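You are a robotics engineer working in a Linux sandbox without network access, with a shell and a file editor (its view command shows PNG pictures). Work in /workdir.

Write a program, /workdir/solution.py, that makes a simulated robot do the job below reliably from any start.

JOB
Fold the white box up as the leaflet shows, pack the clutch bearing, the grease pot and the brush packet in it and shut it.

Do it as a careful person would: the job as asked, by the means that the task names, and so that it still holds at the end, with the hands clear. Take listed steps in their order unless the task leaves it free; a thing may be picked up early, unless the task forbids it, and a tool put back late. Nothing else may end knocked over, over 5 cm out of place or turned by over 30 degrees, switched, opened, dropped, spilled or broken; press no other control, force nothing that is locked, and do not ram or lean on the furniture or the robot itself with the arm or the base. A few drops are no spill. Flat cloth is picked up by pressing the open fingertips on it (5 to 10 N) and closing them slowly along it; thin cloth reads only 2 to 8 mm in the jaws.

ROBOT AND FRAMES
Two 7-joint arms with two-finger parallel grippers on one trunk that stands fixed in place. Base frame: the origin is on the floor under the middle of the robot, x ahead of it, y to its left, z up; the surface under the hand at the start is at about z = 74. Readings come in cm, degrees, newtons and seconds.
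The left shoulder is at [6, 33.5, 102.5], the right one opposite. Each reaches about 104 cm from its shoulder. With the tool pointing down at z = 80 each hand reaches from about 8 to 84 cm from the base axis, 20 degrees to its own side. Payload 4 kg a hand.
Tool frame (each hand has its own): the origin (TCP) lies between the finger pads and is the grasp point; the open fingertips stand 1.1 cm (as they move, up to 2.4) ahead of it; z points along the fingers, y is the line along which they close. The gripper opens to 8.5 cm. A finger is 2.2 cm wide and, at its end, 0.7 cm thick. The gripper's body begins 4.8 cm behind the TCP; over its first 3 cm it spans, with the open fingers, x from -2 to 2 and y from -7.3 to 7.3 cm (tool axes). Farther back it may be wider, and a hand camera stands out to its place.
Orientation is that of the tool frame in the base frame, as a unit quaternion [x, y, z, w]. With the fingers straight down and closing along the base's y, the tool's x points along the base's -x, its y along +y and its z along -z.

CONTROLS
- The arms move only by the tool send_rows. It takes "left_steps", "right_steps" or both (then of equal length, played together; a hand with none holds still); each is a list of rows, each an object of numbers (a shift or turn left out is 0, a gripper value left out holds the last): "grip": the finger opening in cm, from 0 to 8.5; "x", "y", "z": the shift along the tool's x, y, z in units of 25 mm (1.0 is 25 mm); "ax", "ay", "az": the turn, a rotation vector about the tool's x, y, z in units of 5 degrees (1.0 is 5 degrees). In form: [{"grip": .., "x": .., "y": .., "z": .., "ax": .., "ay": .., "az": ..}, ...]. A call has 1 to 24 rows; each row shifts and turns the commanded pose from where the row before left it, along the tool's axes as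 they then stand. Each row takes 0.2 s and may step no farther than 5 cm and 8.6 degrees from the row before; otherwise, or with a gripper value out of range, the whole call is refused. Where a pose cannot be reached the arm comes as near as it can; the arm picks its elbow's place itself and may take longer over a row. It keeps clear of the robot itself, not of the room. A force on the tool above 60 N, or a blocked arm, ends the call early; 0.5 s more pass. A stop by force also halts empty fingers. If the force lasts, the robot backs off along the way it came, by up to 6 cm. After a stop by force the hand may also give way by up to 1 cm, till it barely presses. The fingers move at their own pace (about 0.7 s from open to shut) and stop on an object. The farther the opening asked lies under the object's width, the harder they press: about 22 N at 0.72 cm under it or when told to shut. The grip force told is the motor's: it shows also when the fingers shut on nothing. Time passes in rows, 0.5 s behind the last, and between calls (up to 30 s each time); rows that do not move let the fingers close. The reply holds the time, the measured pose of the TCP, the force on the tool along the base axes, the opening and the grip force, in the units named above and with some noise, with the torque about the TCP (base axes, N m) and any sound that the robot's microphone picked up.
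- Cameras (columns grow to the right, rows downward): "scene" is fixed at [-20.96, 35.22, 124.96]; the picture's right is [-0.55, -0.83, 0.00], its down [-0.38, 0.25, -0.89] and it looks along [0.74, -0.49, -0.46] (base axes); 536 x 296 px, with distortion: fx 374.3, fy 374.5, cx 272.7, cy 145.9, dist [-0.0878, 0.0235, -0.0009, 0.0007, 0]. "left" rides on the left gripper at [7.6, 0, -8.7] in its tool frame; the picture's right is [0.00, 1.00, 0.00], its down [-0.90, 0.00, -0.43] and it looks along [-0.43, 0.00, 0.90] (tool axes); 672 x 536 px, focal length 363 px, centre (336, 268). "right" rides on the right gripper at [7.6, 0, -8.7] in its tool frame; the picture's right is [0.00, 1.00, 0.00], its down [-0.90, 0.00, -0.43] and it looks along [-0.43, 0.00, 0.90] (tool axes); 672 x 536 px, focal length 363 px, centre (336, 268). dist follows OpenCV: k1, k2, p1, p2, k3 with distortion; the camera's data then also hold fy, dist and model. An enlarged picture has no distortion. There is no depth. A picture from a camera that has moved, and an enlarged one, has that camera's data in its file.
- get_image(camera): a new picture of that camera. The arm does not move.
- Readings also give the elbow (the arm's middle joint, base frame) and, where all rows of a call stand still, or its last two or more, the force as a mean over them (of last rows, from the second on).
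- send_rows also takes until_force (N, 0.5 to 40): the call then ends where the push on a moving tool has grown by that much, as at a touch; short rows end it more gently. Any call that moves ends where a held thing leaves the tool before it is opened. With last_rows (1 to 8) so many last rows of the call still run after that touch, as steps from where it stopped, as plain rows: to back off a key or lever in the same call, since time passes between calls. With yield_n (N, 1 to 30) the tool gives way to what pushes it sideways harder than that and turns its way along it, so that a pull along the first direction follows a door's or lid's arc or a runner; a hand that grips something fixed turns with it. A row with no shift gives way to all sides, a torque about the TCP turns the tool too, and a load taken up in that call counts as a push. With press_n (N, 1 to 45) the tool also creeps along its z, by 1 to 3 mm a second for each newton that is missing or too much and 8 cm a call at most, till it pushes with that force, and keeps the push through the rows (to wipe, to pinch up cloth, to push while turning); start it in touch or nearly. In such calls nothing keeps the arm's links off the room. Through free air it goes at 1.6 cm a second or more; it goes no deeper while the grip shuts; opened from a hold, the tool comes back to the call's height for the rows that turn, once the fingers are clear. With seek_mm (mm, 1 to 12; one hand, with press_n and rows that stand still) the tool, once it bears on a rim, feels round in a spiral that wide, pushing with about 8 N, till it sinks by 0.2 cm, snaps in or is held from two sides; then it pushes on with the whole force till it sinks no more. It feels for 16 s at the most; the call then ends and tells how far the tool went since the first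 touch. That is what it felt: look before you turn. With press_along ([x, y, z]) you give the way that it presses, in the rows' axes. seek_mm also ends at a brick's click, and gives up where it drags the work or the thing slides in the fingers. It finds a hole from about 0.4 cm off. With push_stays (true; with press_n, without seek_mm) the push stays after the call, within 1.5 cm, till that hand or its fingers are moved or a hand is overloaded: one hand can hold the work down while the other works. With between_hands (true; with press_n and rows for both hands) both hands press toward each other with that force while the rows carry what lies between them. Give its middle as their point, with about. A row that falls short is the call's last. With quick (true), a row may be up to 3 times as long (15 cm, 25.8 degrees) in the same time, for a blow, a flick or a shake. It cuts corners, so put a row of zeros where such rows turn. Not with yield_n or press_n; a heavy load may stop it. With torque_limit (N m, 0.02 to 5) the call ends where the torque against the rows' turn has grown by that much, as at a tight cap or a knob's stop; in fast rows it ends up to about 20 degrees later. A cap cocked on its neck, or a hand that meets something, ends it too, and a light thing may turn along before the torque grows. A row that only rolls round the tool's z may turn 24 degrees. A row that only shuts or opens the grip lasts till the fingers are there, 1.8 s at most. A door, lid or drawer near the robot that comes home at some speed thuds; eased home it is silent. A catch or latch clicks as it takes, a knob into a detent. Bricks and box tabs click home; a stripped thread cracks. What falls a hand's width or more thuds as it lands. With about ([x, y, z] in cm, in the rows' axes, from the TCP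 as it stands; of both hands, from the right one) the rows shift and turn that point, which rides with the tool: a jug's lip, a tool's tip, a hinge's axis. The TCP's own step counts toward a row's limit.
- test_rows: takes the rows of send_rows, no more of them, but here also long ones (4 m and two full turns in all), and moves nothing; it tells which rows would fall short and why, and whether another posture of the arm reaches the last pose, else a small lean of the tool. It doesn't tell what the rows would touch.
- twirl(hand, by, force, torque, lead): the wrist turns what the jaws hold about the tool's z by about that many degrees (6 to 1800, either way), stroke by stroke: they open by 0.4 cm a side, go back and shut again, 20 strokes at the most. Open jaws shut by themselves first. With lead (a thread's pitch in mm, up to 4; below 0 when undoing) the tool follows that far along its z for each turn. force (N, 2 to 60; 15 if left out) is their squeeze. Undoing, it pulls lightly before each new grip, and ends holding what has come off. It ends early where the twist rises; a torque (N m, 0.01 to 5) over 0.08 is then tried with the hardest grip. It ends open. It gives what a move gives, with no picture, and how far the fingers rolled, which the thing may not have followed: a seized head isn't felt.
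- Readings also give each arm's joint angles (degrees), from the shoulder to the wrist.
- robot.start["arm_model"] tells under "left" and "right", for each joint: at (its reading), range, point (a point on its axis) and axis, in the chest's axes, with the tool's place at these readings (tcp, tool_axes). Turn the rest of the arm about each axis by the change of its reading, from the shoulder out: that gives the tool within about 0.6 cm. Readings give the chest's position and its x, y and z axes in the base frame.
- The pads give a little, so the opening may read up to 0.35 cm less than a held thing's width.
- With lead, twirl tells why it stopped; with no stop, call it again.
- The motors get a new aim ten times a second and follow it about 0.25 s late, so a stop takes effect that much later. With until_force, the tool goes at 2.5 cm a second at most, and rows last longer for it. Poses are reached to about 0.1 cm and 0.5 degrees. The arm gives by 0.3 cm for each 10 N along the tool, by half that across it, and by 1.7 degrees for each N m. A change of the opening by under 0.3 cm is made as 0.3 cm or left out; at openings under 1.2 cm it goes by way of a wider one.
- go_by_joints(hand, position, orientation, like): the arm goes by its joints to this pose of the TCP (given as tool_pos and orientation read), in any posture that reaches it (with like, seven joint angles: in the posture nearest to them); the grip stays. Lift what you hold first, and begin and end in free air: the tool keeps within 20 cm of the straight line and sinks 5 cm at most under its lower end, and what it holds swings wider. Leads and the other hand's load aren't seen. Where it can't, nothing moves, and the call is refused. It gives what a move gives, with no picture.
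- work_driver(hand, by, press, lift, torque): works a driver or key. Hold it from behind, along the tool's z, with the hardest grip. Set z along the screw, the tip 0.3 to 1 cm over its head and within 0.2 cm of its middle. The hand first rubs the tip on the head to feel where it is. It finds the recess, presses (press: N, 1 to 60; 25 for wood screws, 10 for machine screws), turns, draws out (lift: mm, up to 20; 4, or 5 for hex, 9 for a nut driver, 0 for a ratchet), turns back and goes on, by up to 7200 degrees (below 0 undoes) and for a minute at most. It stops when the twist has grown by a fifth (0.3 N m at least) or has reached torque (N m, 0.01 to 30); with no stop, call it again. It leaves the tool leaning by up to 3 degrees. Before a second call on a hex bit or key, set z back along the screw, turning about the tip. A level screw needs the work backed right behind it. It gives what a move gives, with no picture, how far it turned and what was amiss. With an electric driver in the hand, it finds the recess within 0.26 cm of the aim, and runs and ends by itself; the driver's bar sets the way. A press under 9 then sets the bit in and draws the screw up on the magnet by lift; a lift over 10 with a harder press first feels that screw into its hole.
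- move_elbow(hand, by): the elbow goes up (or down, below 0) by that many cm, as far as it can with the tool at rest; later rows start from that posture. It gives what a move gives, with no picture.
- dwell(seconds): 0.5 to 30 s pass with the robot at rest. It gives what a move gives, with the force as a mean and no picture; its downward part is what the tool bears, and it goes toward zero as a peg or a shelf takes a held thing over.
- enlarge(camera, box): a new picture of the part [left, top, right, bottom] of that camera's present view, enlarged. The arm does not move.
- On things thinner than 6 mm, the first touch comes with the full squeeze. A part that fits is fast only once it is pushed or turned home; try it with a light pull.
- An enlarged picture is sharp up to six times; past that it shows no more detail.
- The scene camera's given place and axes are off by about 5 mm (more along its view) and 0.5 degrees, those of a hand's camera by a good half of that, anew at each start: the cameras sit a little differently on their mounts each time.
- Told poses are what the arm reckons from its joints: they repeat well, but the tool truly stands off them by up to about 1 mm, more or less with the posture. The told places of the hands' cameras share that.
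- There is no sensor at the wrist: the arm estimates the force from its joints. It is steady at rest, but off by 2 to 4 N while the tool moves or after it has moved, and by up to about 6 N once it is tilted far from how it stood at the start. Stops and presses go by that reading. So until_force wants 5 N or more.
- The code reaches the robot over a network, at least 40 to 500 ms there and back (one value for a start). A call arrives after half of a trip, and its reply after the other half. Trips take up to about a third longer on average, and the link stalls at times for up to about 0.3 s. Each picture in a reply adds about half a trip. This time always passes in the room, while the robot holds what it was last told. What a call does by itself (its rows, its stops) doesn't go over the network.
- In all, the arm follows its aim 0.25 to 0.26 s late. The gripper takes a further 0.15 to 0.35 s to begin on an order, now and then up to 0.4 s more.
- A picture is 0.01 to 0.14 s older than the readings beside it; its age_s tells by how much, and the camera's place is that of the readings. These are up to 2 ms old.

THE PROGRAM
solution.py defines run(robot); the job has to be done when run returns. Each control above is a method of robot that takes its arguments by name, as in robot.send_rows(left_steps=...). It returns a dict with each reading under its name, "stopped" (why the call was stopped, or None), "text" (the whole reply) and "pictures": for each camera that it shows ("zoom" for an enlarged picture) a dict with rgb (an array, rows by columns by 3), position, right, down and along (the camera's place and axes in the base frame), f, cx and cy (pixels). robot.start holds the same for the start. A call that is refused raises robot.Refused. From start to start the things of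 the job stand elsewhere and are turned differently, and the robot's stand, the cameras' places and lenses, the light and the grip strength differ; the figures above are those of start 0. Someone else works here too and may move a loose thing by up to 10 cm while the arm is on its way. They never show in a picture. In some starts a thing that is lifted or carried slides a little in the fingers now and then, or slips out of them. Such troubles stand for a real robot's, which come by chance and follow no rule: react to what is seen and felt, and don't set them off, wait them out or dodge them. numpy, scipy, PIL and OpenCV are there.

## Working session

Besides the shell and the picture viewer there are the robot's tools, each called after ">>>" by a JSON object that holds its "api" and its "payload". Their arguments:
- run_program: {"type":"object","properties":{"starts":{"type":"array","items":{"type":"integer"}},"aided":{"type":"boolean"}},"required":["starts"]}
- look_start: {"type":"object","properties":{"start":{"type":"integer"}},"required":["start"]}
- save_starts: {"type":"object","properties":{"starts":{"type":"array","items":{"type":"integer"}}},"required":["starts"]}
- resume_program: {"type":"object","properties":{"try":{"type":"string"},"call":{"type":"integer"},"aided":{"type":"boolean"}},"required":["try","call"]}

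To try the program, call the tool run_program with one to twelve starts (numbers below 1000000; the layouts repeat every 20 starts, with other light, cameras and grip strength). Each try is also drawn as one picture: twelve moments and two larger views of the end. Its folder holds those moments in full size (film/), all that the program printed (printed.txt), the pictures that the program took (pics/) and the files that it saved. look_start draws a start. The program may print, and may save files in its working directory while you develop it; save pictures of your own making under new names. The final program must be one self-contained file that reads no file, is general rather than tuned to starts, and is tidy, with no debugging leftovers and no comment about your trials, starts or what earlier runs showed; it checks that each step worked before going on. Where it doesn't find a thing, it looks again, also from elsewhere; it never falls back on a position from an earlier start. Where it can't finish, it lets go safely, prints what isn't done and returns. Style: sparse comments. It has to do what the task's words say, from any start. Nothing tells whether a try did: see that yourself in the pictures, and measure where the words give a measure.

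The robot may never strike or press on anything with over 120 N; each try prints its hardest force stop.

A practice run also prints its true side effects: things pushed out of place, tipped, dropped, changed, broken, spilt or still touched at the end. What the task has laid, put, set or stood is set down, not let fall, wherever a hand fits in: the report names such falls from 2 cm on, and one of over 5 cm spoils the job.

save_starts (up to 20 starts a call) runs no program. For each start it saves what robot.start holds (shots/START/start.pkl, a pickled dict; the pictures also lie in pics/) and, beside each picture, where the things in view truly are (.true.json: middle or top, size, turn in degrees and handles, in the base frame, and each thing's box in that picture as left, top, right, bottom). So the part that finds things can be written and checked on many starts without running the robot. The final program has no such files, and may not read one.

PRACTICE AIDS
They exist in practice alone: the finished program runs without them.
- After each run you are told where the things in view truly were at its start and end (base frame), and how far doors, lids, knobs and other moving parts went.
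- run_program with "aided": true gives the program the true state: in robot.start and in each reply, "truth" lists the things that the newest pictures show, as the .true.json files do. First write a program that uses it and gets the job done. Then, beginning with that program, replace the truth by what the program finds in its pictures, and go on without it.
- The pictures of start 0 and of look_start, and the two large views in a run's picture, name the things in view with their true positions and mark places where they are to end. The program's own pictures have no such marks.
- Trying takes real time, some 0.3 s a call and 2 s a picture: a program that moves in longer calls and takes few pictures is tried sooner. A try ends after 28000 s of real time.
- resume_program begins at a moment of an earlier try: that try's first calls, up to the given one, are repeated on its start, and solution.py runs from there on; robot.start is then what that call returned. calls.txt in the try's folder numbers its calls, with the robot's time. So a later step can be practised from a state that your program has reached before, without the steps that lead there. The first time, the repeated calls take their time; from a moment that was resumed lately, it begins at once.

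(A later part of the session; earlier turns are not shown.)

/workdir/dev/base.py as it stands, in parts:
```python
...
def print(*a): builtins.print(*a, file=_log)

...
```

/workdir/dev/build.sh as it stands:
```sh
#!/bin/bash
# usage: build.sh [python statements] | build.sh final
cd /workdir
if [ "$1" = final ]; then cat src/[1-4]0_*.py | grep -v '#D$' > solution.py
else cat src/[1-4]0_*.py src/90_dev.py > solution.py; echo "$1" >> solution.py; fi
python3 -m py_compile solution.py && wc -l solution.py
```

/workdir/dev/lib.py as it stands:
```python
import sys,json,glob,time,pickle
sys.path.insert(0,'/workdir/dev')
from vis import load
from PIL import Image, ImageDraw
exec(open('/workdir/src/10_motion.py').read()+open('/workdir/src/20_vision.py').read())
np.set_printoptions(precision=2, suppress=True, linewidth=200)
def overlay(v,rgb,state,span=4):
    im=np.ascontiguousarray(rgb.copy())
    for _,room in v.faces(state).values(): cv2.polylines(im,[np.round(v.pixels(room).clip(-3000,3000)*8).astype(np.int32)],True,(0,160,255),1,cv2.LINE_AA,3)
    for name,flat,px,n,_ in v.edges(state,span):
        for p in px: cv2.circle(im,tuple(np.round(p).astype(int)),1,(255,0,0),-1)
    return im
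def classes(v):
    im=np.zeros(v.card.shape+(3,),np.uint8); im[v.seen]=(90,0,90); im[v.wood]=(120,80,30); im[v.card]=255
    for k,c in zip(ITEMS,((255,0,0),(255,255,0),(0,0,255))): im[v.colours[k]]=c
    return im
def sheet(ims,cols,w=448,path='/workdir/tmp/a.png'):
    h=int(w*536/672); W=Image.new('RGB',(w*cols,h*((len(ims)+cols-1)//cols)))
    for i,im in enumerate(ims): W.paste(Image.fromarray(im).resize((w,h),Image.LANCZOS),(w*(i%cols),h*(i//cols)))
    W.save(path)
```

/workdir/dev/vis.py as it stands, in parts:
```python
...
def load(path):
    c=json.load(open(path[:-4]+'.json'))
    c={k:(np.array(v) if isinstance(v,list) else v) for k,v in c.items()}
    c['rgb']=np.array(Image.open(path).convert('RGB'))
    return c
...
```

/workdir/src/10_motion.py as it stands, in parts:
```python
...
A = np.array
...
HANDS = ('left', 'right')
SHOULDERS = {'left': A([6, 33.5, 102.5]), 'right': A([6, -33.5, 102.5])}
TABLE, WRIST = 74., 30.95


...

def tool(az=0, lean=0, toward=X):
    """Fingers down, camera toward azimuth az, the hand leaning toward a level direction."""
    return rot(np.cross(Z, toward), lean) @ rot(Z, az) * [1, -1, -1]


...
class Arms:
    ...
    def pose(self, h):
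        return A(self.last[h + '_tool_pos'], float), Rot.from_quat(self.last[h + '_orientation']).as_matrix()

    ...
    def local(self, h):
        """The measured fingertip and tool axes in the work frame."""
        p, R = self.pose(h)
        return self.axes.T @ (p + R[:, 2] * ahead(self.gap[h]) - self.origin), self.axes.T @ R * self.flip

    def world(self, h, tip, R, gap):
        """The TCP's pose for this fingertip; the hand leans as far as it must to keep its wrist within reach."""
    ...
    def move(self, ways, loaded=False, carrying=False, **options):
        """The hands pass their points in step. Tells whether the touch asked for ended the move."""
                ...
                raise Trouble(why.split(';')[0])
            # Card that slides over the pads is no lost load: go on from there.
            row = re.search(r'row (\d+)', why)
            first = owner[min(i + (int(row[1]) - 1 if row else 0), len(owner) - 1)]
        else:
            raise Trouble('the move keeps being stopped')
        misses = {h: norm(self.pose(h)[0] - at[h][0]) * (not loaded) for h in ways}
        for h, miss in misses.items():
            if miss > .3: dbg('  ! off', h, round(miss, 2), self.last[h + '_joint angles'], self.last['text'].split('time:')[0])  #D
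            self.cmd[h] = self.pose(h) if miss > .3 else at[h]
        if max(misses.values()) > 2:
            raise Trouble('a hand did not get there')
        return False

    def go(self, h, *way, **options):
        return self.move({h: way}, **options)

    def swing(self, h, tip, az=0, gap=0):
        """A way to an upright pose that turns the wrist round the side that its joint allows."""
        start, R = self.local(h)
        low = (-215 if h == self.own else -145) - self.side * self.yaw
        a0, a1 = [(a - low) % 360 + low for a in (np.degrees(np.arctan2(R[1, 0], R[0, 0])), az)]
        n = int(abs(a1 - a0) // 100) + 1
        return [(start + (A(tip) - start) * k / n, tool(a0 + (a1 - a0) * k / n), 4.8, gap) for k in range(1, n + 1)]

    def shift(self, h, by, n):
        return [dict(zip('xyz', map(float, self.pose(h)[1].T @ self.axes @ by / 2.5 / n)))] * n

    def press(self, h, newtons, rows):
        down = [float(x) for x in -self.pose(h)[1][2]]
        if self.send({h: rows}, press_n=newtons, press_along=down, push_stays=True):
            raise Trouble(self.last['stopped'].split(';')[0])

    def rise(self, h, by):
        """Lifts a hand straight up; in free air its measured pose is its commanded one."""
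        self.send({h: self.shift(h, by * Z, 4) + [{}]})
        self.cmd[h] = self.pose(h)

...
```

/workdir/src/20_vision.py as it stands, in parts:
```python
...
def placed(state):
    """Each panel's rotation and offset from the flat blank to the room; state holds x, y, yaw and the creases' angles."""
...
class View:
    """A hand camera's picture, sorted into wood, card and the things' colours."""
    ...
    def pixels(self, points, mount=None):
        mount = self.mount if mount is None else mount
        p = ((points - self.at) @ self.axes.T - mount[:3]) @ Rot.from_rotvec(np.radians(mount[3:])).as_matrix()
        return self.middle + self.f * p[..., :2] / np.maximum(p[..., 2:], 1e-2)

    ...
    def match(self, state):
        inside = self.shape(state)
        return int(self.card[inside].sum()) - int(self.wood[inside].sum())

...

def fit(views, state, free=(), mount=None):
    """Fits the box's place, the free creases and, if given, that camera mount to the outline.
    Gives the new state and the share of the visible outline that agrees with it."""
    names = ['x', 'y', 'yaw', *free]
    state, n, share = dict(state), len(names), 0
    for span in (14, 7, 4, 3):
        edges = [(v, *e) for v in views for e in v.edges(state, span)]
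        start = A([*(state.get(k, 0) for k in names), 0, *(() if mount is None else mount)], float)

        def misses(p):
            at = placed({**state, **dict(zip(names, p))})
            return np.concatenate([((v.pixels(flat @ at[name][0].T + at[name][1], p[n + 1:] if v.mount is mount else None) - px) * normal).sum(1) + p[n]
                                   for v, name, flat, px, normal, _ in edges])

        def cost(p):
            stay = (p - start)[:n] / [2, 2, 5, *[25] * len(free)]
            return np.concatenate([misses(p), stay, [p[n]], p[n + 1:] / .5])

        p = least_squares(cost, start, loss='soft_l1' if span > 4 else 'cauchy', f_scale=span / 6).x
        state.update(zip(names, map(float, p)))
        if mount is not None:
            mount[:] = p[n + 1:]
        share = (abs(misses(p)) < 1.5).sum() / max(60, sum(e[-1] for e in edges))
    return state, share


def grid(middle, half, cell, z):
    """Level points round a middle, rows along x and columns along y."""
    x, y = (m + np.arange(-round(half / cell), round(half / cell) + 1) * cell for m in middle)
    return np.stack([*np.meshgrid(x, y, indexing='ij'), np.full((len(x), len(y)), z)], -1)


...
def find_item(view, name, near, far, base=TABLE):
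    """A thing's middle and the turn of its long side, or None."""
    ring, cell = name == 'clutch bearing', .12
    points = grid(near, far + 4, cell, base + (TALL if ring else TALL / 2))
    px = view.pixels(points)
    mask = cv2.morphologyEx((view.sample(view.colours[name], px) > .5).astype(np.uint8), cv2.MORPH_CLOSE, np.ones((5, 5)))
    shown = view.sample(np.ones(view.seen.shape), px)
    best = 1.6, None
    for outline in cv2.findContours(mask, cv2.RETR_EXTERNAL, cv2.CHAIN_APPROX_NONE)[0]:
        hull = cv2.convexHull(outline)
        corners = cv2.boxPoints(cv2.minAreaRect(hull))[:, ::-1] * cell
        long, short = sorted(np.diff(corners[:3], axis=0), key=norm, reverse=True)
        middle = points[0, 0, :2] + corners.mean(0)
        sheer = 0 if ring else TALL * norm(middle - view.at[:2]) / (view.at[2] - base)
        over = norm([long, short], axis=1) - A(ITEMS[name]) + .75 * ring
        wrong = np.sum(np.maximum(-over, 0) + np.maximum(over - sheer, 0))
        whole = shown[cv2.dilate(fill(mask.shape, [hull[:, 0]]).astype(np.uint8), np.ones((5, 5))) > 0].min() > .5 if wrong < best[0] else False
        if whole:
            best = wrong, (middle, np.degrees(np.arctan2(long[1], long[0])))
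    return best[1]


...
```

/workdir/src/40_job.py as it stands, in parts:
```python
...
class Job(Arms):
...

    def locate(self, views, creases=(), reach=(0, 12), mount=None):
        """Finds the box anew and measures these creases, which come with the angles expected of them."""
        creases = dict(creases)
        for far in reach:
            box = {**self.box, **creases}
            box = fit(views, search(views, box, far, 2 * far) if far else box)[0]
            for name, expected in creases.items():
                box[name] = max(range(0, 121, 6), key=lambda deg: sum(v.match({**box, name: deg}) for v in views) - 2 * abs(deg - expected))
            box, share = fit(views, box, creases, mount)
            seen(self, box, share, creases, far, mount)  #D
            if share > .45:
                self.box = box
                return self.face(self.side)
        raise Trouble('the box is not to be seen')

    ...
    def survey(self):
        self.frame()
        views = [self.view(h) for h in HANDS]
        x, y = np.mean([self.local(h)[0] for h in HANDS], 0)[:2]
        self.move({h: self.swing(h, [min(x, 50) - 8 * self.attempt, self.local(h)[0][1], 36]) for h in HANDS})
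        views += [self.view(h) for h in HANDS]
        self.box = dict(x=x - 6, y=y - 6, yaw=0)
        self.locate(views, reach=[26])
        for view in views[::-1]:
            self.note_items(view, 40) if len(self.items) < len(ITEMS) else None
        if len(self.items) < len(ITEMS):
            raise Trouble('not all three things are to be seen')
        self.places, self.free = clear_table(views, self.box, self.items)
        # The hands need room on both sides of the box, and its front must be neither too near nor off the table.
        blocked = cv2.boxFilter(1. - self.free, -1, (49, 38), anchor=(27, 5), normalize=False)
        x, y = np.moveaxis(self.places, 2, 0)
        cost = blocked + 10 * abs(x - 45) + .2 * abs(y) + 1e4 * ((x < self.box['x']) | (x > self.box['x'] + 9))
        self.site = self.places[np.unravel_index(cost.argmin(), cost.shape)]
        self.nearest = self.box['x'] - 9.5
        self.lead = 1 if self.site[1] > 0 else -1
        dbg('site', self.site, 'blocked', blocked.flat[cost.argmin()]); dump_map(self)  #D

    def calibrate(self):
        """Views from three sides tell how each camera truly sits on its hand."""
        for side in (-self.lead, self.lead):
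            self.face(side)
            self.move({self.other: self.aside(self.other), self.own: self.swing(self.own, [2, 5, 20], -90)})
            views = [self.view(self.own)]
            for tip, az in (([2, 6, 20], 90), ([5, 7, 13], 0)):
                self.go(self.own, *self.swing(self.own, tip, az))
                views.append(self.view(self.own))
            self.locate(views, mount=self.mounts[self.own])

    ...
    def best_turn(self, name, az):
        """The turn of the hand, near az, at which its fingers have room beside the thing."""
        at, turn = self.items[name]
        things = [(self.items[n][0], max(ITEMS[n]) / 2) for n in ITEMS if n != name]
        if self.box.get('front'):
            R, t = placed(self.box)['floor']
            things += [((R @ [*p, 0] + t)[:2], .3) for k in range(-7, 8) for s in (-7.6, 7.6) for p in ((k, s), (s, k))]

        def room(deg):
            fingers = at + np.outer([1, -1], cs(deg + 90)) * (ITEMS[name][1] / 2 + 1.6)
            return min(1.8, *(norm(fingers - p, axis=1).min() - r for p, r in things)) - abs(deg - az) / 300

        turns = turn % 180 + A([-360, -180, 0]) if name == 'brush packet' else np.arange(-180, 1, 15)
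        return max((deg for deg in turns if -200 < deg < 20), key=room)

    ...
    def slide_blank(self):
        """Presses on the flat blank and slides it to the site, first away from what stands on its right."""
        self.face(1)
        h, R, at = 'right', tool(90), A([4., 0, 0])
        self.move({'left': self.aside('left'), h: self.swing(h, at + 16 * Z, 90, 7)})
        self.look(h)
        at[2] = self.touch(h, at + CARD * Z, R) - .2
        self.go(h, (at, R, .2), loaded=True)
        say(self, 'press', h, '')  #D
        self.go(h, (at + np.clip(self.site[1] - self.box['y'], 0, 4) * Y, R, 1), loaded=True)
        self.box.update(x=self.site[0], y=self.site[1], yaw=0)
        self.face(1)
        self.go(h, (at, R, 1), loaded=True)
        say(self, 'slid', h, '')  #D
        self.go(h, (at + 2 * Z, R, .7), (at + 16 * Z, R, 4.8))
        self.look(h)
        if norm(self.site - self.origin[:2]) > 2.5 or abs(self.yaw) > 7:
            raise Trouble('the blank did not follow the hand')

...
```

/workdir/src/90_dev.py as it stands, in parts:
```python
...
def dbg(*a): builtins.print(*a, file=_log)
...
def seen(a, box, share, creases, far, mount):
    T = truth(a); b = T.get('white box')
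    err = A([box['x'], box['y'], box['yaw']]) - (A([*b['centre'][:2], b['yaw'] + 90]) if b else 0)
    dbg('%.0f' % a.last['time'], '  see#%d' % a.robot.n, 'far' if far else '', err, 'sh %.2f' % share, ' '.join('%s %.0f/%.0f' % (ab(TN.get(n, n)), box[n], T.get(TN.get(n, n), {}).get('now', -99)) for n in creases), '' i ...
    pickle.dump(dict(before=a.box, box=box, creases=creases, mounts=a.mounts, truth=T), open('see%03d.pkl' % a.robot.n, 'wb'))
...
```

```bash
cd /workdir; python3 - <<'EOF'
import re
p='src/10_motion.py'; s=open(p).read()
a=s.index("    def swing("); b=s.index("    def shift(")
s=s[:a]+'''    def swing(self, h, tip, az=0, gap=0):
        """A way to an upright pose; the wrist turns round the side that its last joint allows."""
        start, R = self.local(h)
        wound = self.last[h + '_joint angles'][6] * (-1 if h == self.own else 1)
        now = (azimuth(R[:, 0]) - wound + 180) % 360 - 180 + wound
        n = int(abs(az - now) // 100) + 1
        return [(start + (A(tip) - start) * k / n, tool(now + (az - now) * k / n), 4.8, gap) for k in range(1, n + 1)]

    def settle(self, h, tip):
        """Takes a raised arm to this place with its elbow up and its joints far from their stops."""
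        p, R = self.world(h, tip, tool(), self.gap[h])
        try:
            self.last.update(self.robot.go_by_joints(hand=h, position=p.tolist(), orientation=Rot.from_matrix(R).as_quat().tolist(), like=POSTURE))
            self.cmd[h] = self.pose(h)
            dbg('settled', h, self.last['time'], self.last[h + '_joint angles'], self.last['stopped'])  #D
        except self.robot.Refused as e:
            dbg('refused', h, e)  #D
            self.go(h, *self.swing(h, tip))

'''+s[b:]
s=s.replace("TABLE, WRIST = 74., 30.95\n","POSTURE = [0, 20, 0, 80, 0, 80, 0]\nTABLE, WRIST = 74., 30.95\n")
s=s.replace('''def tool(az=0''','''def azimuth(v):
    return np.degrees(np.arctan2(v[1], v[0]))


def tool(az=0''')
s=s.replace("self.last['text'].split('time:')[0])  #D","[l for l in self.last['text'].split('\\n') if not re.match('left|right|chest|time', l)])  #D")
open(p,'w').write(s)
p='src/20_vision.py'; s=open(p).read()
s=s.replace("np.degrees(np.arctan2(long[1], long[0]))","azimuth(long)")
open(p,'w').write(s)
p='src/40_job.py'; s=open(p).read()
s=s.replace("""        self.move({h: self.swing(h, [min(x, 50) - 8 * self.attempt, self.local(h)[0][1], 36]) for h in HANDS})
""","""        self.move({h: [([*self.local(h)[0][:2], 36], self.local(h)[1], 4.8, 0)] for h in HANDS}, loaded=True)
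        for h in HANDS:
            self.settle(h, [min(x, 48) - 6 * self.attempt, self.local(h)[0][1], 36])
""")
s=s.replace("np.degrees(np.arctan2(R[1, 0], R[0, 0]))","azimuth(R[:, 0])")
s=s.replace("turn % 180 + A([-360, -180, 0]) if name == 'brush packet' else np.arange(-180, 1, 15)","turn % 180 - A([180, 0]) if name == 'brush packet' else np.arange(-150, 31, 15)")
s=s.replace("if -200 < deg < 20)","if -151 < deg < 46)")
open(p,'w').write(s)
EOF
dev/build.sh "RETRIES, STOP = 0, 1"
```

```text
1023 solution.py
```

>>> {"api": "run_program", "payload": {"starts": [18,6], "aided": true}}

```text
start 18: the program ran to its end; ended at 21 s after 7 calls; force stops 0; side effects: none; picture: runs/037_start18/film.png
truly, at the start (base frame, cm): white box middle [40.5, -6.1, 74.1], turned -99.0 degrees; clutch bearing middle [33.6, 16.2, 74.9], turned -96.0 degrees; white box inside top [40.6, -6.2, 74.3], turned -99.0 degrees; grease pot middle [40.8, 14.9, 74.9], turned 99.0 degrees; brush packet middle [50.0, 16.6, 74.9], turned 8.0 degrees; white box right side middle [38.9, -15.8, 74.1], turned to 0.0 degrees (shut 90.0, open 0.0); white box right back ear middle [49.0, -17.3, 74.1], turned to 0.0 degrees (shut 90.0, open 0.0); white box back wall middle [50.6, -7.7, 74.1], turned to -0.0 degrees (shut 90.0, open 0.0); red t-shirt middle [59.1, 47.9, 79.3], its own corners (two of the hem, then the upper outer ends) [[68.6, 45.2, 74.2], [63.7, 47.0, 74.1], [68.9, 56.1, 75.3], [66.9, 52.7, 74.4]], the middle of its top edge [56.6, 47.7, 83.3], 11% lying open; white box right front ear middle [28.6, -14.2, 74.1], turned to -0.0 degrees (shut 90.0, open 0.0); white box left side middle [42.0, 3.5, 74.1], turned to 0.0 degrees (shut 90.0, open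 0.0); white box right lid wing middle [59.2, -18.0, 74.1], turned to 0.0 degrees (shut 90.0, open 0.0); white box front wall middle [30.3, -4.6, 74.1], turned to -0.0 degrees (shut 90.0, open 0.0); white box left back ear middle [52.0, 1.9, 74.1], turned to 0.0 degrees (shut 90.0, open 0.0); white box lid middle [60.2, -9.2, 74.1], turned to 0.0 degrees (shut 90.0, open 0.0); white box wall top middle [27.9, -4.2, 74.1], turned to 0.0 degrees (shut 90.0, open 0.0)
truly, at the end (base frame, cm): white box middle [40.5, -6.1, 74.1], turned -99.0 degrees; clutch bearing middle [33.6, 16.2, 74.9], turned -96.0 degrees; white box inside top [40.6, -6.2, 74.3], turned -99.0 degrees; grease pot middle [40.8, 14.9, 74.9], turned 99.0 degrees; brush packet middle [50.0, 16.6, 74.9], turned 8.0 degrees; white box right back ear middle [49.0, -17.3, 74.1], turned to 0.0 degrees (shut 90.0, open 0.0); white box back wall middle [50.6, -7.7, 74.1], turned to -0.0 degrees (shut 90.0, open 0.0); white box right side middle [38.9, -15.8, 74.1], turned to 0.0 degrees (shut 90.0, open 0.0); white box right lid wing middle [59.2, -18.0, 74.1], turned to 0.0 degrees (shut 90.0, open 0.0); white box lid middle [60.2, -9.2, 74.1], turned to 0.0 degrees (shut 90.0, open 0.0); white box left back ear middle [52.0, 1.9, 74.1], turned to 0.0 degrees (shut 90.0, open 0.0); red t-shirt middle [59.1, 47.9, 79.3], its own corners (two of the hem, then the upper outer ends) [[68.6, 45.2, 74.2], [63.7, 47.0, 74.1], [68.9, 56.1, 75.3], [66.9, 52.7, 74.4]], the middle of its top edge [56.6, 47.7, 83.3], 11% lying open; white box left side middle [42.0, 3.5, 74.1], turned to 0.0 degrees (shut 90.0, open 0.0); white box front wall middle [30.3, -4.6, 74.1], turned to -0.0 degrees (shut 90.0, open 0.0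); white box right front ear middle [28.6, -14.2, 74.1], turned to -0.0 degrees (shut 90.0, open 0.0); white box left lid wing middle [61.9, -0.6, 74.1], turned to 0.0 degrees (shut 90.0, open 0.0)
truly, parts that move: white box right side turns from 90 (shut) to 0 (open) degrees: 0 at the start, 0 to 0 on the way, 0 at the end; white box right back ear turns from 90 (shut) to 0 (open) degrees: 0 at the start, 0 to 0 on the way, 0 at the end; white box back wall turns from 90 (shut) to 0 (open) degrees: -0 at the start, -0 to -0 on the way, -0 at the end; white box right front ear turns from 90 (shut) to 0 (open) degrees: -0 at the start, -0 to -0 on the way, -0 at the end; white box left side turns from 90 (shut) to 0 (open) degrees: 0 at the start, 0 to 0 on the way, 0 at the end; white box right lid wing turns from 90 (shut) to 0 (open) degrees: 0 at the start, 0 to 0 on the way, 0 at the end; white box front wall turns from 90 (shut) to 0 (open) degrees: -0 at the start, -0 to -0 on the way, -0 at the end; white box left back ear turns from 90 (shut) to 0 (open) degrees: 0 at the start, 0 to 0 on the way, 0 at the end

start 6: the program ran to its end; ended at 23 s after 7 calls; force stops 0; side effects: none; picture: runs/037_start6/film.png
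truly, at the start (base frame, cm): white box middle [47.5, -25.3, 74.1], turned -83.0 degrees; clutch bearing middle [37.9, -0.4, 74.9], turned -84.0 degrees; white box inside top [47.6, -25.3, 74.3], turned -83.0 degrees; grease pot middle [47.3, -2.1, 74.9], turned 101.0 degrees; brush packet middle [56.1, 2.4, 74.9], turned -34.0 degrees; white box right side middle [48.7, -35.0, 74.1], turned to 0.0 degrees (shut 90.0, open 0.0); white box right back ear middle [58.8, -33.6, 74.1], turned to 0.0 degrees (shut 90.0, open 0.0); white box right front ear middle [38.3, -36.3, 74.1], turned to -0.0 degrees (shut 90.0, open 0.0); white box back wall middle [57.7, -24.0, 74.1], turned to -0.0 degrees (shut 90.0, open 0.0); white box front wall middle [37.3, -26.6, 74.1], turned to -0.0 degrees (shut 90.0, open 0.0); white box wall top middle [34.9, -26.9, 74.1], turned to 0.0 degrees (shut 90.0, open 0.0); white box inner wall middle [32.5, -27.2, 74.1], turned to 0.0 degrees (shut 90.0, open 0.0); box leaflet middle [68.4, -58.0, 87.3], turned -88.0 degrees; white box right lid wing middle [68.7, -31.4, 74.1], turned to 0.0 degrees (shut 90.0, open 0.0); white box left side middle [46.2, -15.6, 74.1], turned to 0.0 degrees (shut 90.0, open 0.0); white box lid middle [67.3, -22.7, 74.1], turned to 0.0 degrees (shut 90.0, open 0.0)
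truly, at the end (base frame, cm): white box middle [47.5, -25.3, 74.1], turned -83.0 degrees; clutch bearing middle [37.9, -0.4, 74.9], turned -84.0 degrees; white box inside top [47.6, -25.3, 74.3], turned -83.0 degrees; grease pot middle [47.3, -2.1, 74.9], turned 101.0 degrees; brush packet middle [56.1, 2.4, 74.9], turned -34.0 degrees; white box right side middle [48.7, -35.0, 74.1], turned to 0.0 degrees (shut 90.0, open 0.0); white box right front ear middle [38.3, -36.3, 74.1], turned to -0.0 degrees (shut 90.0, open 0.0); white box right back ear middle [58.8, -33.6, 74.1], turned to 0.0 degrees (shut 90.0, open 0.0); white box front wall middle [37.3, -26.6, 74.1], turned to -0.0 degrees (shut 90.0, open 0.0); white box wall top middle [34.9, -26.9, 74.1], turned to 0.0 degrees (shut 90.0, open 0.0); white box back wall middle [57.7, -24.0, 74.1], turned to -0.0 degrees (shut 90.0, open 0.0); white box inner wall middle [32.5, -27.2, 74.1], turned to 0.0 degrees (shut 90.0, open 0.0); box leaflet middle [68.4, -58.0, 87.3], turned -88.0 degrees; red t-shirt middle [64.1, 33.0, 79.3], its own corners (two of the hem, then the upper outer ends) [[73.5, 30.2, 74.2], [68.7, 32.1, 74.1], [73.9, 41.1, 75.3], [71.9, 37.7, 74.4]], the middle of its top edge [61.6, 32.7, 83.3], 11% lying open; white box left side middle [46.2, -15.6, 74.1], turned to 0.0 degrees (shut 90.0, open 0.0); white box right lid wing middle [68.7, -31.4, 74.1], turned to 0.0 degrees (shut 90.0, open 0.0)
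truly, parts that move: white box right side turns from 90 (shut) to 0 (open) degrees: 0 at the start, 0 to 0 on the way, 0 at the end; white box right back ear turns from 90 (shut) to 0 (open) degrees: 0 at the start, 0 to 0 on the way, 0 at the end; white box right front ear turns from 90 (shut) to 0 (open) degrees: -0 at the start, -0 to -0 on the way, -0 at the end; white box back wall turns from 90 (shut) to 0 (open) degrees: -0 at the start, -0 to -0 on the way, -0 at the end; white box front wall turns from 90 (shut) to 0 (open) degrees: -0 at the start, -0 to -0 on the way, -0 at the end; white box wall top turns from 90 (shut) to 0 (open) degrees: 0 at the start, 0 to 0 on the way, 0 at the end; white box inner wall turns from 90 (shut) to 0 (open) degrees: 0 at the start, 0 to 0 on the way, 0 at the end; white box right lid wing turns from 90 (shut) to 0 (open) degrees: 0 at the start, 0 to 0 on the way, 0 at the end
Trying to find the box and the things: the box is not to be seen.
```

```bash
cd /workdir; cat > dev/log.sh <<'EOF'
#!/bin/bash
n=$(ls /workdir/runs | sort -n | tail -1 | cut -d_ -f1)
for d in /workdir/runs/${1:-$n}_*; do echo "#### $d"; cat $d/log.txt; done
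EOF
sh dev/log.sh
```

```text
#### /workdir/runs/037_start18
== 0 find the box and the things, call 0, t 0
settled left 10.7 [9.7, 12.6, 0.0, 77.8, 0.1, 89.5, -9.6] None
settled right 20.2 [27.2, 19.2, 0.2, 68.7, -0.2, 92.4, -26.8] None
20   see#7 far [ 0.01 -0.03  0.08] sh 0.68  
     items#7 pot[0.06 0.34] packet[0.11 0.16]
     items#7 bearing[ 0.21 -0.32] pot[-0.   -0.44] packet[ 0.05 -0.31]
site [44.51  5.87] blocked 31.0
#### /workdir/runs/037_start6
== 0 find the box and the things, call 0, t 0
settled left 13.0 [24.4, 20.5, -3.8, 67.0, 1.3, 92.6, -27.9] None
settled right 22.0 [-4.1, 13.4, 1.7, 76.7, -0.4, 90.2, 5.5] None
22   see#7 far [-0.33 -0.17  1.88] sh 0.35  
22 TROUBLE the box is not to be seen L[47.0 12.1 36.0] F[1 0 1] R[46.9 -36.7 36.0] F[-0 -1 -1]  box[47.5 -25.3]7
```

```bash
cd /workdir; ls runs/037_start6/pics; cat runs/037_start6/pics/006_left.json | head -c 600; cat dev/vis.py | head -20; cat >> dev/lib.py <<'EOF'
def dbg(*a): print(*a)
def runpics(run): return sorted(f for f in glob.glob('/workdir/runs/%s/pics/*.png'%run) if not f.split('/')[-1].startswith('000'))
EOF
cat > dev/t2.py <<'EOF'
from lib import *
run=sys.argv[1]; d=pickle.load(open(sorted(glob.glob('/workdir/runs/%s/see*.pkl'%run))[0],'rb'))
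P=[load(f) for f in runpics(run)[:4]]
V=[View(p,np.zeros(6)) for p in P]
sheet([overlay(v,p['rgb'],d['box']) for v,p in zip(V,P)]+[classes(v) for v in V],4,380)
b=d['truth']['white box']
for v in V:
    s,sh=fit([v],d['box']); print(A([s['x'],s['y'],s['yaw']])-[*b['centre'][:2],b['yaw']+90],sh)
EOF
cd dev; python3 t2.py 037_start6
```

```text
000_left.json
000_left.png
000_right.json
000_right.png
000_scene.json
000_scene.png
001_left.json
001_left.png
002_right.json
002_right.png
008_left.json
008_left.png
009_right.json
009_right.png
import json, numpy as np, cv2
from PIL import Image
def load(path):
    c=json.load(open(path[:-4]+'.json'))
    c={k:(np.array(v) if isinstance(v,list) else v) for k,v in c.items()}
    c['rgb']=np.array(Image.open(path).convert('RGB'))
    return c
def proj(c,P):
    d=np.asarray(P,float)-c['position']
    z=d@c['along']; x=d@c['right']/z; y=d@c['down']/z
    if 'dist' in c:
        k1,k2,p1,p2,k3=c['dist']; r=x*x+y*y; g=1+k1*r+k2*r*r+k3*r**3
        x,y=x*g+2*p1*x*y+p2*(r+2*x*x), y*g+p1*(r+2*y*y)+2*p2*x*y
    return np.stack([c['cx']+c['f']*x,c['cy']+c.get('fy',c['f'])*y],-1)
def rect(c,o,yaw,ur,vr,s,z=74.27):
    a=np.radians(yaw); U=np.array([np.cos(a),np.sin(a),0]); V=np.array([-np.sin(a),np.cos(a),0])
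    u=np.arange(ur[0],ur[1],1/s); v=np.arange(vr[1],vr[0],-1/s)
    P=np.array([o[0],o[1],z])+u[None,:,None]*U+v[:,None,None]*V
    q=proj(c,P).astype(np.float32)-0.5
    return cv2.remap(c['rgb'],q[...,0],q[...,1],cv2.INTER_CUBIC)
[0.48 0.83 0.34] 0.9253731343283582
[0.56 0.64 0.24] 0.8036529680365296
[-0.69 -0.15  0.44] 0.9739130434782609
[-0.24 -0.44  0.08] 0.9827586206896551cat: runs/037_start6/pics/006_left.json: No such file or directory
```

View /workdir/tmp/a.png

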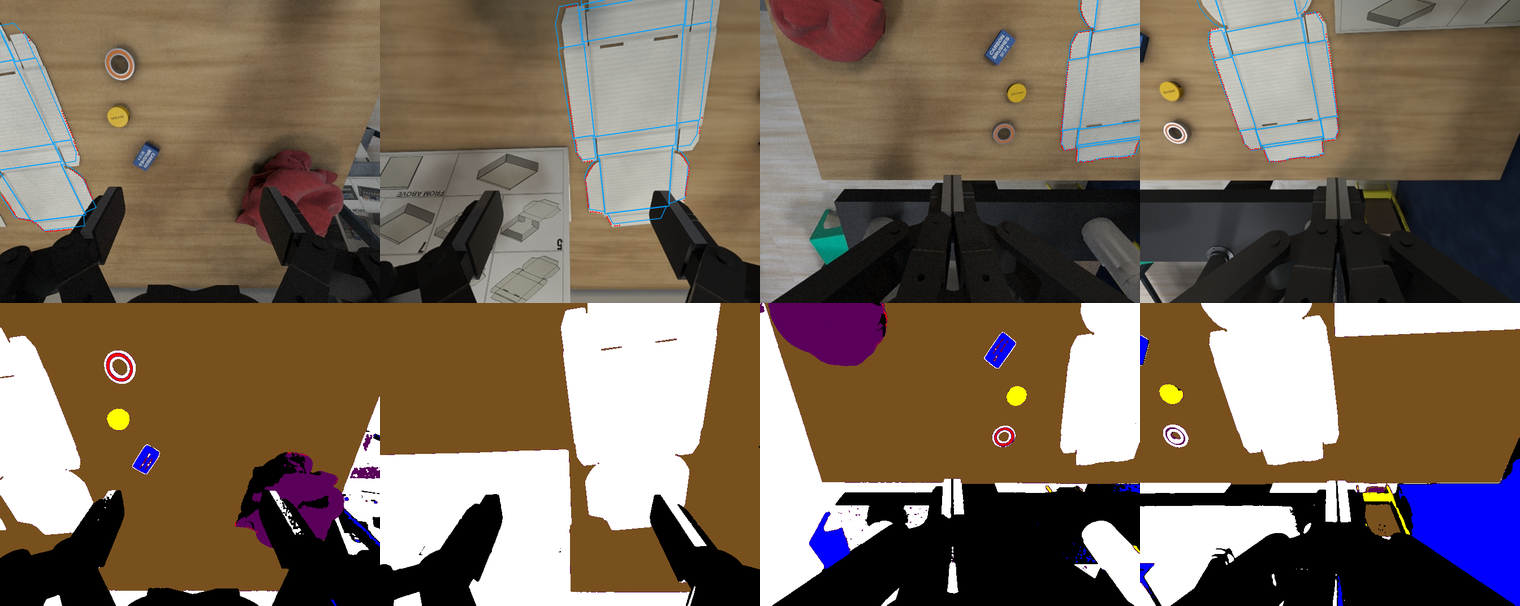

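```bash
cd /workdir; python3 - <<'EOF'
p='src/20_vision.py'; s=open(p).read()
a=s.index("def fit("); b=s.index("def grid(")
s=s[:a]+'''def fit(views, state, free=(), calibrate=False):
    """Fits the box's place, the free creases and, if asked, the cameras' mounts to the outline.
    Gives the new state and the share of the visible outline that agrees with it."""
    names = ['x', 'y', 'yaw', *free]
    mounts = list({id(v.mount): v.mount for v in views}.values()) if calibrate else []
    state, n, share = dict(state), len(names), 0
    for span in (14, 7, 4, 3):
        edges = [(v, *e) for v in views for e in v.edges(state, span)]
        start = np.concatenate([[state.get(k, 0) for k in names], [0.], *mounts])

        def misses(p):
            at = placed({**state, **dict(zip(names, p))})
            tried = dict(zip(map(id, mounts), p[n + 1:].reshape(-1, 6)))
            return np.concatenate([((v.pixels(flat @ at[name][0].T + at[name][1], tried.get(id(v.mount))) - px) * normal).sum(1) + p[n]
                                   for v, name, flat, px, normal, _ in edges])

        def cost(p):
            stay = (p - start)[:n] / [2, 2, 5, *[25] * len(free)]
            return np.concatenate([misses(p), stay, [p[n]], p[n + 1:] / .5])

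        p = least_squares(cost, start, loss='soft_l1' if span > 4 else 'cauchy', f_scale=span / 6).x
        state.update(zip(names, map(float, p)))
        for mount, value in zip(mounts, p[n + 1:].reshape(-1, 6)):
            mount[:] = value
        share = (abs(misses(p)) < 1.5).sum() / max(60, sum(e[-1] for e in edges))
    return state, share


'''+s[b:]
open(p,'w').write(s)
p='src/40_job.py'; s=open(p).read()
s=s.replace("reach=(0, 12), mount=None)","reach=(0, 12), calibrate=False)").replace("fit(views, box, creases, mount)","fit(views, box, creases, calibrate)").replace("far, mount)  #D","far, calibrate)  #D")
s=s.replace("self.locate(views, reach=[26])","self.locate(views, reach=[26], calibrate=True)").replace("self.locate(views, mount=self.mounts[self.own])","self.locate(views, calibrate=True)")
s=s.replace("""        self.box = dict(x=x - 6, y=y - 6, yaw=0)
""","""        self.box = dict(x=x - 6, y=y - 6, yaw=0)
        for mount in self.mounts.values():
            mount[:] = 0
""")
open(p,'w').write(s)
p='src/90_dev.py'; s=open(p).read()
s=s.replace("'' if mount is None else mount)","' '.join(map(str, a.mounts.values())) if mount else '')")
open(p,'w').write(s)
EOF
cat > dev/t2.py <<'EOF'
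from lib import *
for run in sys.argv[1:]:
    d=pickle.load(open(sorted(glob.glob('/workdir/runs/%s/see*.pkl'%run))[0],'rb'))
    P=[load(f) for f in runpics(run)[:4]]
    M=[np.zeros(6),np.zeros(6)]
    V=[View(p,M[i%2]) for i,p in enumerate(P)]
    b=d['truth']['white box']; t0=time.time()
    s,sh=fit(V,d['box'],(),True); print(A([s['x'],s['y'],s['yaw']])-[*b['centre'][:2],b['yaw']+90],sh,M,time.time()-t0)
EOF
cd dev; python3 t2.py 037_start6 037_start18; cd ..; dev/build.sh "RETRIES, STOP = 1, 7"
```

```text
[ 0.02 -0.04  0.32] 0.9272445820433437 [array([-0.09, -0.44, -0.74,  0.05, -0.28, -0.13]), array([-0.56, -0.23,  0.34,  0.22,  0.12, -0.13])] 0.7236638069152832
[-0.02 -0.05 -0.01] 0.9448476052249637 [array([-0.14, -0.14, -0.03, -0.18, -0.21,  0.18]), array([-0.21, -0.14,  0.05, -0.23,  0.16,  0.14])] 0.7258508205413818
1027 solution.py
```

>>> {"api": "run_program", "payload": {"starts": [16], "aided": true}}

```text
start 16: the program ran to its end; ended at 119 s after 61 calls; force stops 0; side effects: none; picture: runs/038_start16/film.png
truly, at the start (base frame, cm): white box middle [37.0, -25.9, 74.1], turned -78.0 degrees; clutch bearing middle [32.8, 1.6, 74.9], turned -63.0 degrees; white box inside top [37.1, -25.9, 74.3], turned -78.0 degrees; grease pot middle [40.6, 2.7, 74.9], turned 86.0 degrees; brush packet middle [49.7, 2.4, 74.9], turned 14.0 degrees; white box right back ear middle [49.0, -33.3, 74.1], turned to 0.0 degrees (shut 90.0, open 0.0); white box right lid wing middle [58.7, -30.2, 74.1], turned to 0.0 degrees (shut 90.0, open 0.0); white box right side middle [39.0, -35.5, 74.1], turned to 0.0 degrees (shut 90.0, open 0.0); white box back wall middle [47.0, -23.7, 74.1], turned to -0.0 degrees (shut 90.0, open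 0.0); box leaflet middle [60.0, -58.5, 87.3], turned -91.0 degrees; white box lid middle [56.5, -21.7, 74.1], turned to 0.0 degrees (shut 90.0, open 0.0); white box lid flap middle [65.6, -19.7, 74.1], turned to 0.0 degrees (shut 90.0, open 0.0); white box left back ear middle [44.9, -14.2, 74.1], turned to 0.0 degrees (shut 90.0, open 0.0); white box right front ear middle [28.8, -37.6, 74.1], turned to -0.0 degrees (shut 90.0, open 0.0); white box left lid wing middle [55.0, -13.0, 74.1], turned to 0.0 degrees (shut 90.0, open 0.0); white box left side middle [34.9, -16.4, 74.1], turned to 0.0 degrees (shut 90.0, open 0.0)
truly, at the end (base frame, cm): white box middle [43.1, -1.8, 74.2], turned -89.0 degrees; clutch bearing middle [40.0, 29.2, 74.9], turned -63.0 degrees; white box inside top [43.3, -1.8, 74.3], turned -89.0 degrees; grease pot middle [40.8, 19.9, 74.9], turned 86.0 degrees; brush packet middle [33.0, 24.1, 74.9], turned -91.0 degrees; white box back wall middle [53.4, -1.7, 74.1], turned to -0.0 degrees (shut 90.0, open 0.0); white box left back ear middle [53.2, 8.0, 74.2], turned to 0.0 degrees (shut 90.0, open 0.0); white box left side middle [43.0, 7.9, 74.2], turned to 0.0 degrees (shut 90.0, open 0.0); white box right back ear middle [53.5, -11.4, 74.2], turned to 0.0 degrees (shut 90.0, open 0.0); white box left front ear middle [32.5, 7.7, 74.2], turned to 0.0 degrees (shut 90.0, open 0.0); white box right side middle [43.3, -11.6, 74.2], turned to 0.0 degrees (shut 90.0, open 0.0); white box lid middle [63.1, -1.5, 74.1], turned to 0.0 degrees (shut 90.0, open 0.0); white box left lid wing middle [63.3, 7.3, 74.2], turned to 0.0 degrees (shut 90.0, open 0.0); white box front wall middle [32.8, -2.0, 74.2], turned to 0.0 degrees (shut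 90.0, open 0.0); white box right lid wing middle [63.5, -10.3, 74.2], turned to 0.0 degrees (shut 90.0, open 0.0); white box wall top middle [30.4, -2.0, 74.2], turned to 0.0 degrees (shut 90.0, open 0.0)
truly, parts that move: white box right back ear turns from 90 (shut) to 0 (open) degrees: 0 at the start, 0 to 0 on the way, 0 at the end; white box right lid wing turns from 90 (shut) to 0 (open) degrees: 0 at the start, 0 to 0 on the way, 0 at the end; white box right side turns from 90 (shut) to 0 (open) degrees: 0 at the start, 0 to 0 on the way, 0 at the end; white box back wall turns from 90 (shut) to 0 (open) degrees: -0 at the start, -0 to -0 on the way, -0 at the end; white box lid turns from 90 (shut) to 0 (open) degrees: 0 at the start, 0 to 0 on the way, 0 at the end; white box lid flap turns from 90 (shut) to 0 (open) degrees: 0 at the start, 0 to 0 on the way, 0 at the end; white box left back ear turns from 90 (shut) to 0 (open) degrees: 0 at the start, 0 to 0 on the way, 0 at the end; white box right front ear turns from 90 (shut) to 0 (open) degrees: -0 at the start, -0 to -0 on the way, 0 at the end
Trying to slide the blank clear: the blank did not follow the hand.
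Trying to slide the blank clear: the blank did not follow the hand.
```

```bash
cd /workdir; sh dev/log.sh
```

```text
#### /workdir/runs/038_start16
== 0 find the box and the things, call 0, t 0
settled left 11.7 [33.1, 26.8, -0.1, 57.2, 0.2, 96.1, -32.9] None
settled right 20.7 [-1.0, 14.5, 3.8, 75.2, -0.8, 90.2, 4.6] None
21   see#7 far [ 0.    0.01 -0.13] sh 0.92  [ 0.19 -0.1  -0.59  0.39 -0.35  0.4 ] [-0.52  0.28 -0.08 -0.12 -0.09  0.35]
     items#7 pot[0.08 0.3 ]
     items#7 bearing[ 0.02 -0.39] pot[ 0.03 -0.06] packet[ 0.08 -0.15]
site [45.    0.11] blocked 8.0
== 1 make room, call 7, t 21
     items#10 bearing[0.06 0.08] pot[0.12 0.15] packet[ 0.11 -0.04]
33 grip grease pot 3.96 L[40.7 2.7 0.4] F[0 -1 -1]  box[37.0 -25.9]12
41 put grease pot z 0.43 L[41.0 20.1 8.0] F[-1 -1 -0]  box[37.0 -25.9]12
     items#20 bearing[0.36 0.08] packet[-0.01 -0.1 ]
49 grip brush packet 3.36 L[49.7 2.3 0.6] F[1 -1 0]  box[37.0 -25.9]12
59 put brush packet z 0.57 L[33.0 24.1 8.0] F[-0 -1 0]  box[37.0 -25.9]12
     items#30 bearing[ 0.12 -0.16] pot[ 0.12 -0.09]
67 grip clutch bearing 5.19 L[32.9 1.4 0.4] F[0 -1 -1]  box[37.0 -25.9]12
75 put clutch bearing z 0.45 L[40.0 29.0 8.1] F[0 -1 -2]  box[37.0 -25.9]12
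== 2 slide the blank clear, call 38, t 75
79   see#40  [-0.06 -0.02 -0.2 ] sh 0.90  
84 press R[4.0 -0.0 0.4] F[-1 -1 5]  box[0.1 0.0]0
91 slid R[4.0 0.0 0.4] F[-1 -3 4]  box[-3.9 -6.9]4
93   see#47  [ 4.31  7.55 -7.23] sh 0.02  
93   see#47 far [-0.   0.  -0.2] sh 0.99  
93 TROUBLE the blank did not follow the hand L[-7.2 29.4 14.0] F[0 -0 -1] R[8.4 6.4 16.1] F[-0 0 0]  box[0.0 -0.0]0
108   see#54  [ 0.04 -0.03 -0.2 ] sh 0.94  
113 press R[4.1 -0.0 0.4] F[0 -2 3]  box[0.1 0.0]0
116 slid R[3.9 0.0 0.4] F[-2 -2 6]  box[-1.9 -2.0]1
119   see#61  [-0.04 -0.05 -0.46] sh 0.95  
119 TROUBLE the blank did not follow the hand L[-10.9 24.1 14.0] F[-0 1 -0] R[5.9 2.0 16.1] F[-0 0 -0]  box[0.0 0.1]0
```

```bash
cd /workdir; sed -i 's/at\[2\] = self.touch(h, at + CARD \* Z, R) - .2/at[2] = self.touch(h, at + CARD * Z, R) - .6/' src/40_job.py; dev/build.sh "RETRIES, STOP, RESUME = 1, 9, '/workdir/runs/038_start16/step02.pkl'"
```

```text
1027 solution.py
```

>>> {"api": "resume_program", "payload": {"try": "038_start16", "call": 38, "aided": true}}

```text
start 16: the program ran to its end; ended at 243 s after 80 calls; force stops 0; side effects: spares box is still touched; picture: runs/039_start16/film.png
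truly, at the start (base frame, cm): white box middle [37.0, -25.9, 74.1], turned -78.0 degrees; clutch bearing middle [32.8, 1.6, 74.9], turned -63.0 degrees; white box inside top [37.1, -25.9, 74.3], turned -78.0 degrees; grease pot middle [40.6, 2.7, 74.9], turned 86.0 degrees; brush packet middle [49.7, 2.4, 74.9], turned 14.0 degrees; white box right back ear middle [49.0, -33.3, 74.1], turned to 0.0 degrees (shut 90.0, open 0.0); white box right lid wing middle [58.7, -30.2, 74.1], turned to 0.0 degrees (shut 90.0, open 0.0); white box right side middle [39.0, -35.5, 74.1], turned to 0.0 degrees (shut 90.0, open 0.0); white box back wall middle [47.0, -23.7, 74.1], turned to -0.0 degrees (shut 90.0, open 0.0); box leaflet middle [60.0, -58.5, 87.3], turned -91.0 degrees; white box lid middle [56.5, -21.7, 74.1], turned to 0.0 degrees (shut 90.0, open 0.0); white box lid flap middle [65.6, -19.7, 74.1], turned to 0.0 degrees (shut 90.0, open 0.0); white box left back ear middle [44.9, -14.2, 74.1], turned to 0.0 degrees (shut 90.0, open 0.0); white box right front ear middle [28.8, -37.6, 74.1], turned to -0.0 degrees (shut 90.0, open 0.0); white box left lid wing middle [55.0, -13.0, 74.1], turned to 0.0 degrees (shut 90.0, open 0.0); white box left side middle [34.9, -16.4, 74.1], turned to 0.0 degrees (shut 90.0, open 0.0)
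truly, at the end (base frame, cm): white box middle [44.4, 0.0, 74.1], turned -89.0 degrees; clutch bearing middle [40.0, 29.2, 74.9], turned -63.0 degrees; white box inside top [44.5, 0.0, 74.3], turned -89.0 degrees; grease pot middle [40.8, 19.9, 74.9], turned 86.0 degrees; brush packet middle [33.0, 24.1, 74.9], turned -91.0 degrees; white box right side middle [44.5, -7.8, 76.3], turned to 85.1 degrees (shut 90.0, open 0.0); white box back wall middle [54.7, 0.1, 74.1], turned to 0.0 degrees (shut 90.0, open 0.0); white box left side middle [44.3, 7.8, 76.3], turned to 85.3 degrees (shut 90.0, open 0.0); white box right back ear middle [54.6, -8.0, 76.2], turned to -8.1 degrees (shut 90.0, open 0.0); white box front wall middle [34.1, -0.1, 74.2], turned to 0.0 degrees (shut 90.0, open 0.0); white box right front ear middle [34.0, -8.3, 76.2], turned to -8.1 degrees (shut 90.0, open 0.0); white box wall top middle [31.7, -0.1, 74.2], turned to -0.0 degrees (shut 90.0, open 0.0); white box left back ear middle [54.5, 8.3, 76.2], turned to -8.4 degrees (shut 90.0, open 0.0); white box left front ear middle [33.9, 8.1, 76.2], turned to -8.5 degrees (shut 90.0, open 0.0); white box inner wall middle [29.3, -0.1, 74.2], turned to -0.0 degrees (shut 90.0, open 0.0); white box lid middle [64.4, 0.2, 74.1], turned to -0.0 degrees (shut 90.0, open 0.0)
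truly, parts that move: white box right back ear turns from 90 (shut) to 0 (open) degrees: 0 at the start, -20.2 to 0.1 on the way, -8.1 at the end; white box right lid wing turns from 90 (shut) to 0 (open) degrees: 0 at the start, 0 to 0 on the way, 0 at the end; white box right side turns from 90 (shut) to 0 (open) degrees: 0 at the start, 0 to 143.1 on the way, 85.1 at the end; white box back wall turns from 90 (shut) to 0 (open) degrees: -0 at the start, -0 to -0 on the way, 0 at the end; white box lid turns from 90 (shut) to 0 (open) degrees: 0 at the start, 0 to 0 on the way, -0 at the end; white box lid flap turns from 90 (shut) to 0 (open) degrees: 0 at the start, 0 to 0 on the way, 0 at the end; white box left back ear turns from 90 (shut) to 0 (open) degrees: 0 at the start, -20.9 to 0.1 on the way, -8.4 at the end; white box right front ear turns from 90 (shut) to 0 (open) degrees: -0 at the start, -20.2 to -0 on the way, -8.1 at the end
Trying to slide the blank clear: the blank did not follow the hand.
Trying to stand a side up: the box is not to be seen.
Trying to stand a side up: the box is not to be seen.
```

```bash
cd /workdir; sh dev/log.sh
```

```text
#### /workdir/runs/039_start16
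== 2 slide the blank clear, call 38, t 75
79   see#40  [-0.05 -0.03 -0.18] sh 0.90  
85 press R[4.0 0.0 0.3] F[-2 1 14]  box[0.1 0.0]0
92 slid R[4.1 -0.3 0.2] F[-0 -4 7]  box[-2.3 -2.9]1
  ! stopped stopped in row 3 (right hand): the held thing left the tool; the commanded pose is now the measured one
95   see#48  [ 0.63  2.53 -4.54] sh 0.12  
95   see#48 far [-0.04 -0.03  0.1 ] sh 0.95  
95 TROUBLE the blank did not follow the hand L[-10.1 24.9 14.0] F[-1 0 -0] R[6.4 2.7 15.7] F[0 -0 -0]  box[0.0 0.0]-0
108   see#55  [-0.05 -0.07  0.1 ] sh 0.93  
114 press R[4.1 0.0 0.3] F[0 -2 11]  box[0.1 0.1]-0
  ! stopped stopped in row 3 (right hand): the held thing left the tool; the commanded pose is now the measured one
118 slid R[3.9 0.2 0.3] F[-4 0 11]  box[-0.8 -0.1]1
  ! stopped stopped in row 3 (right hand): the held thing left the tool; the commanded pose is now the measured one
121   see#64  [ 0.05 -0.03 -0.62] sh 0.92  
== 3 measure the blank, call 64, t 121
132   see#70  [ 0.   -0.08  0.01] sh 0.97  [ 0.19 -0.1  -0.59  0.39 -0.35  0.4 ] [-0.46  0.28 -0.12 -0.13  0.   -0.27]
144   see#76  [ 0.28 -0.14  0.52] sh 0.96  [ 0.08 -0.02 -0.69  0.45  0.05 -0.61] [-0.46  0.28 -0.12 -0.13  0.   -0.27]
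== 4 stand a side up, call 76, t 144
151   see#81  [-0.1  -0.09  0.03] sh 0.78 RS 3/0 
157 in R[0.1 12.3 0.0] F[-2 15 3]  box[0.1 0.0]-0
161 arc R[0.1 10.0 3.5] F[-0 -1 -0] RS=12 box[0.1 -0.1]-0
164 rel R[0.0 13.1 0.6] F[0 1 0] RS=12 box[0.1 -0.1]-0
180 over R[0.2 5.3 2.2] F[-0 4 7] RS=143 box[0.1 0.0]-0
184   see#91  [-0.24  0.15 -0.14] sh 0.78 RS 84/85 
== 5 stand a side up, call 91, t 184
191   see#97  [0.34 0.01 0.36] sh 0.64 LS 14/0 
198 in L[-0.0 12.3 -0.0] F[-1 14 4]  box[-0.3 -0.0]-0
202 arc L[0.0 10.0 3.5] F[-0 0 -1] LS=10 RS=85 box[-0.2 -0.0]-0
205 rel L[0.0 13.1 0.6] F[0 -1 -1] LS=10 RS=85 box[-0.2 -0.0]-0
221 over L[0.0 5.3 2.1] F[-0 5 7] LS=143 RS=85 box[-0.2 -0.0]-0
224   see#107  [-0.07 -0.18  0.68] sh 0.38 LS 84/85 
224   see#107 far [-0.08 -0.17  0.77] sh 0.35 LS 84/85 
224 TROUBLE the box is not to be seen L[-1.0 10.5 13.0] F[-1 -1 -2] R[-0.4 -2.3 0.2] F[-6 -5 40] LBE=-8 LFE=-8 LS=85 RBE=-8 RFE=-8 RS=85 box[-0.2 -0.0]-0
242   see#118  [-0.03 -0.14  0.5 ] sh 0.40 LS 85/85 
242   see#118 far [ 9.89 -1.13 -0.91] sh 0.02 LS 80/85 
242 TROUBLE the box is not to be seen L[-1.2 10.5 13.1] F[-0 -1 1] R[0.0 -2.3 0.3] F[-7 -5 39] LBE=-8 LFE=-8 LS=85 RBE=-8 RFE=-8 RS=85 box[-0.2 -0.0]-0
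```

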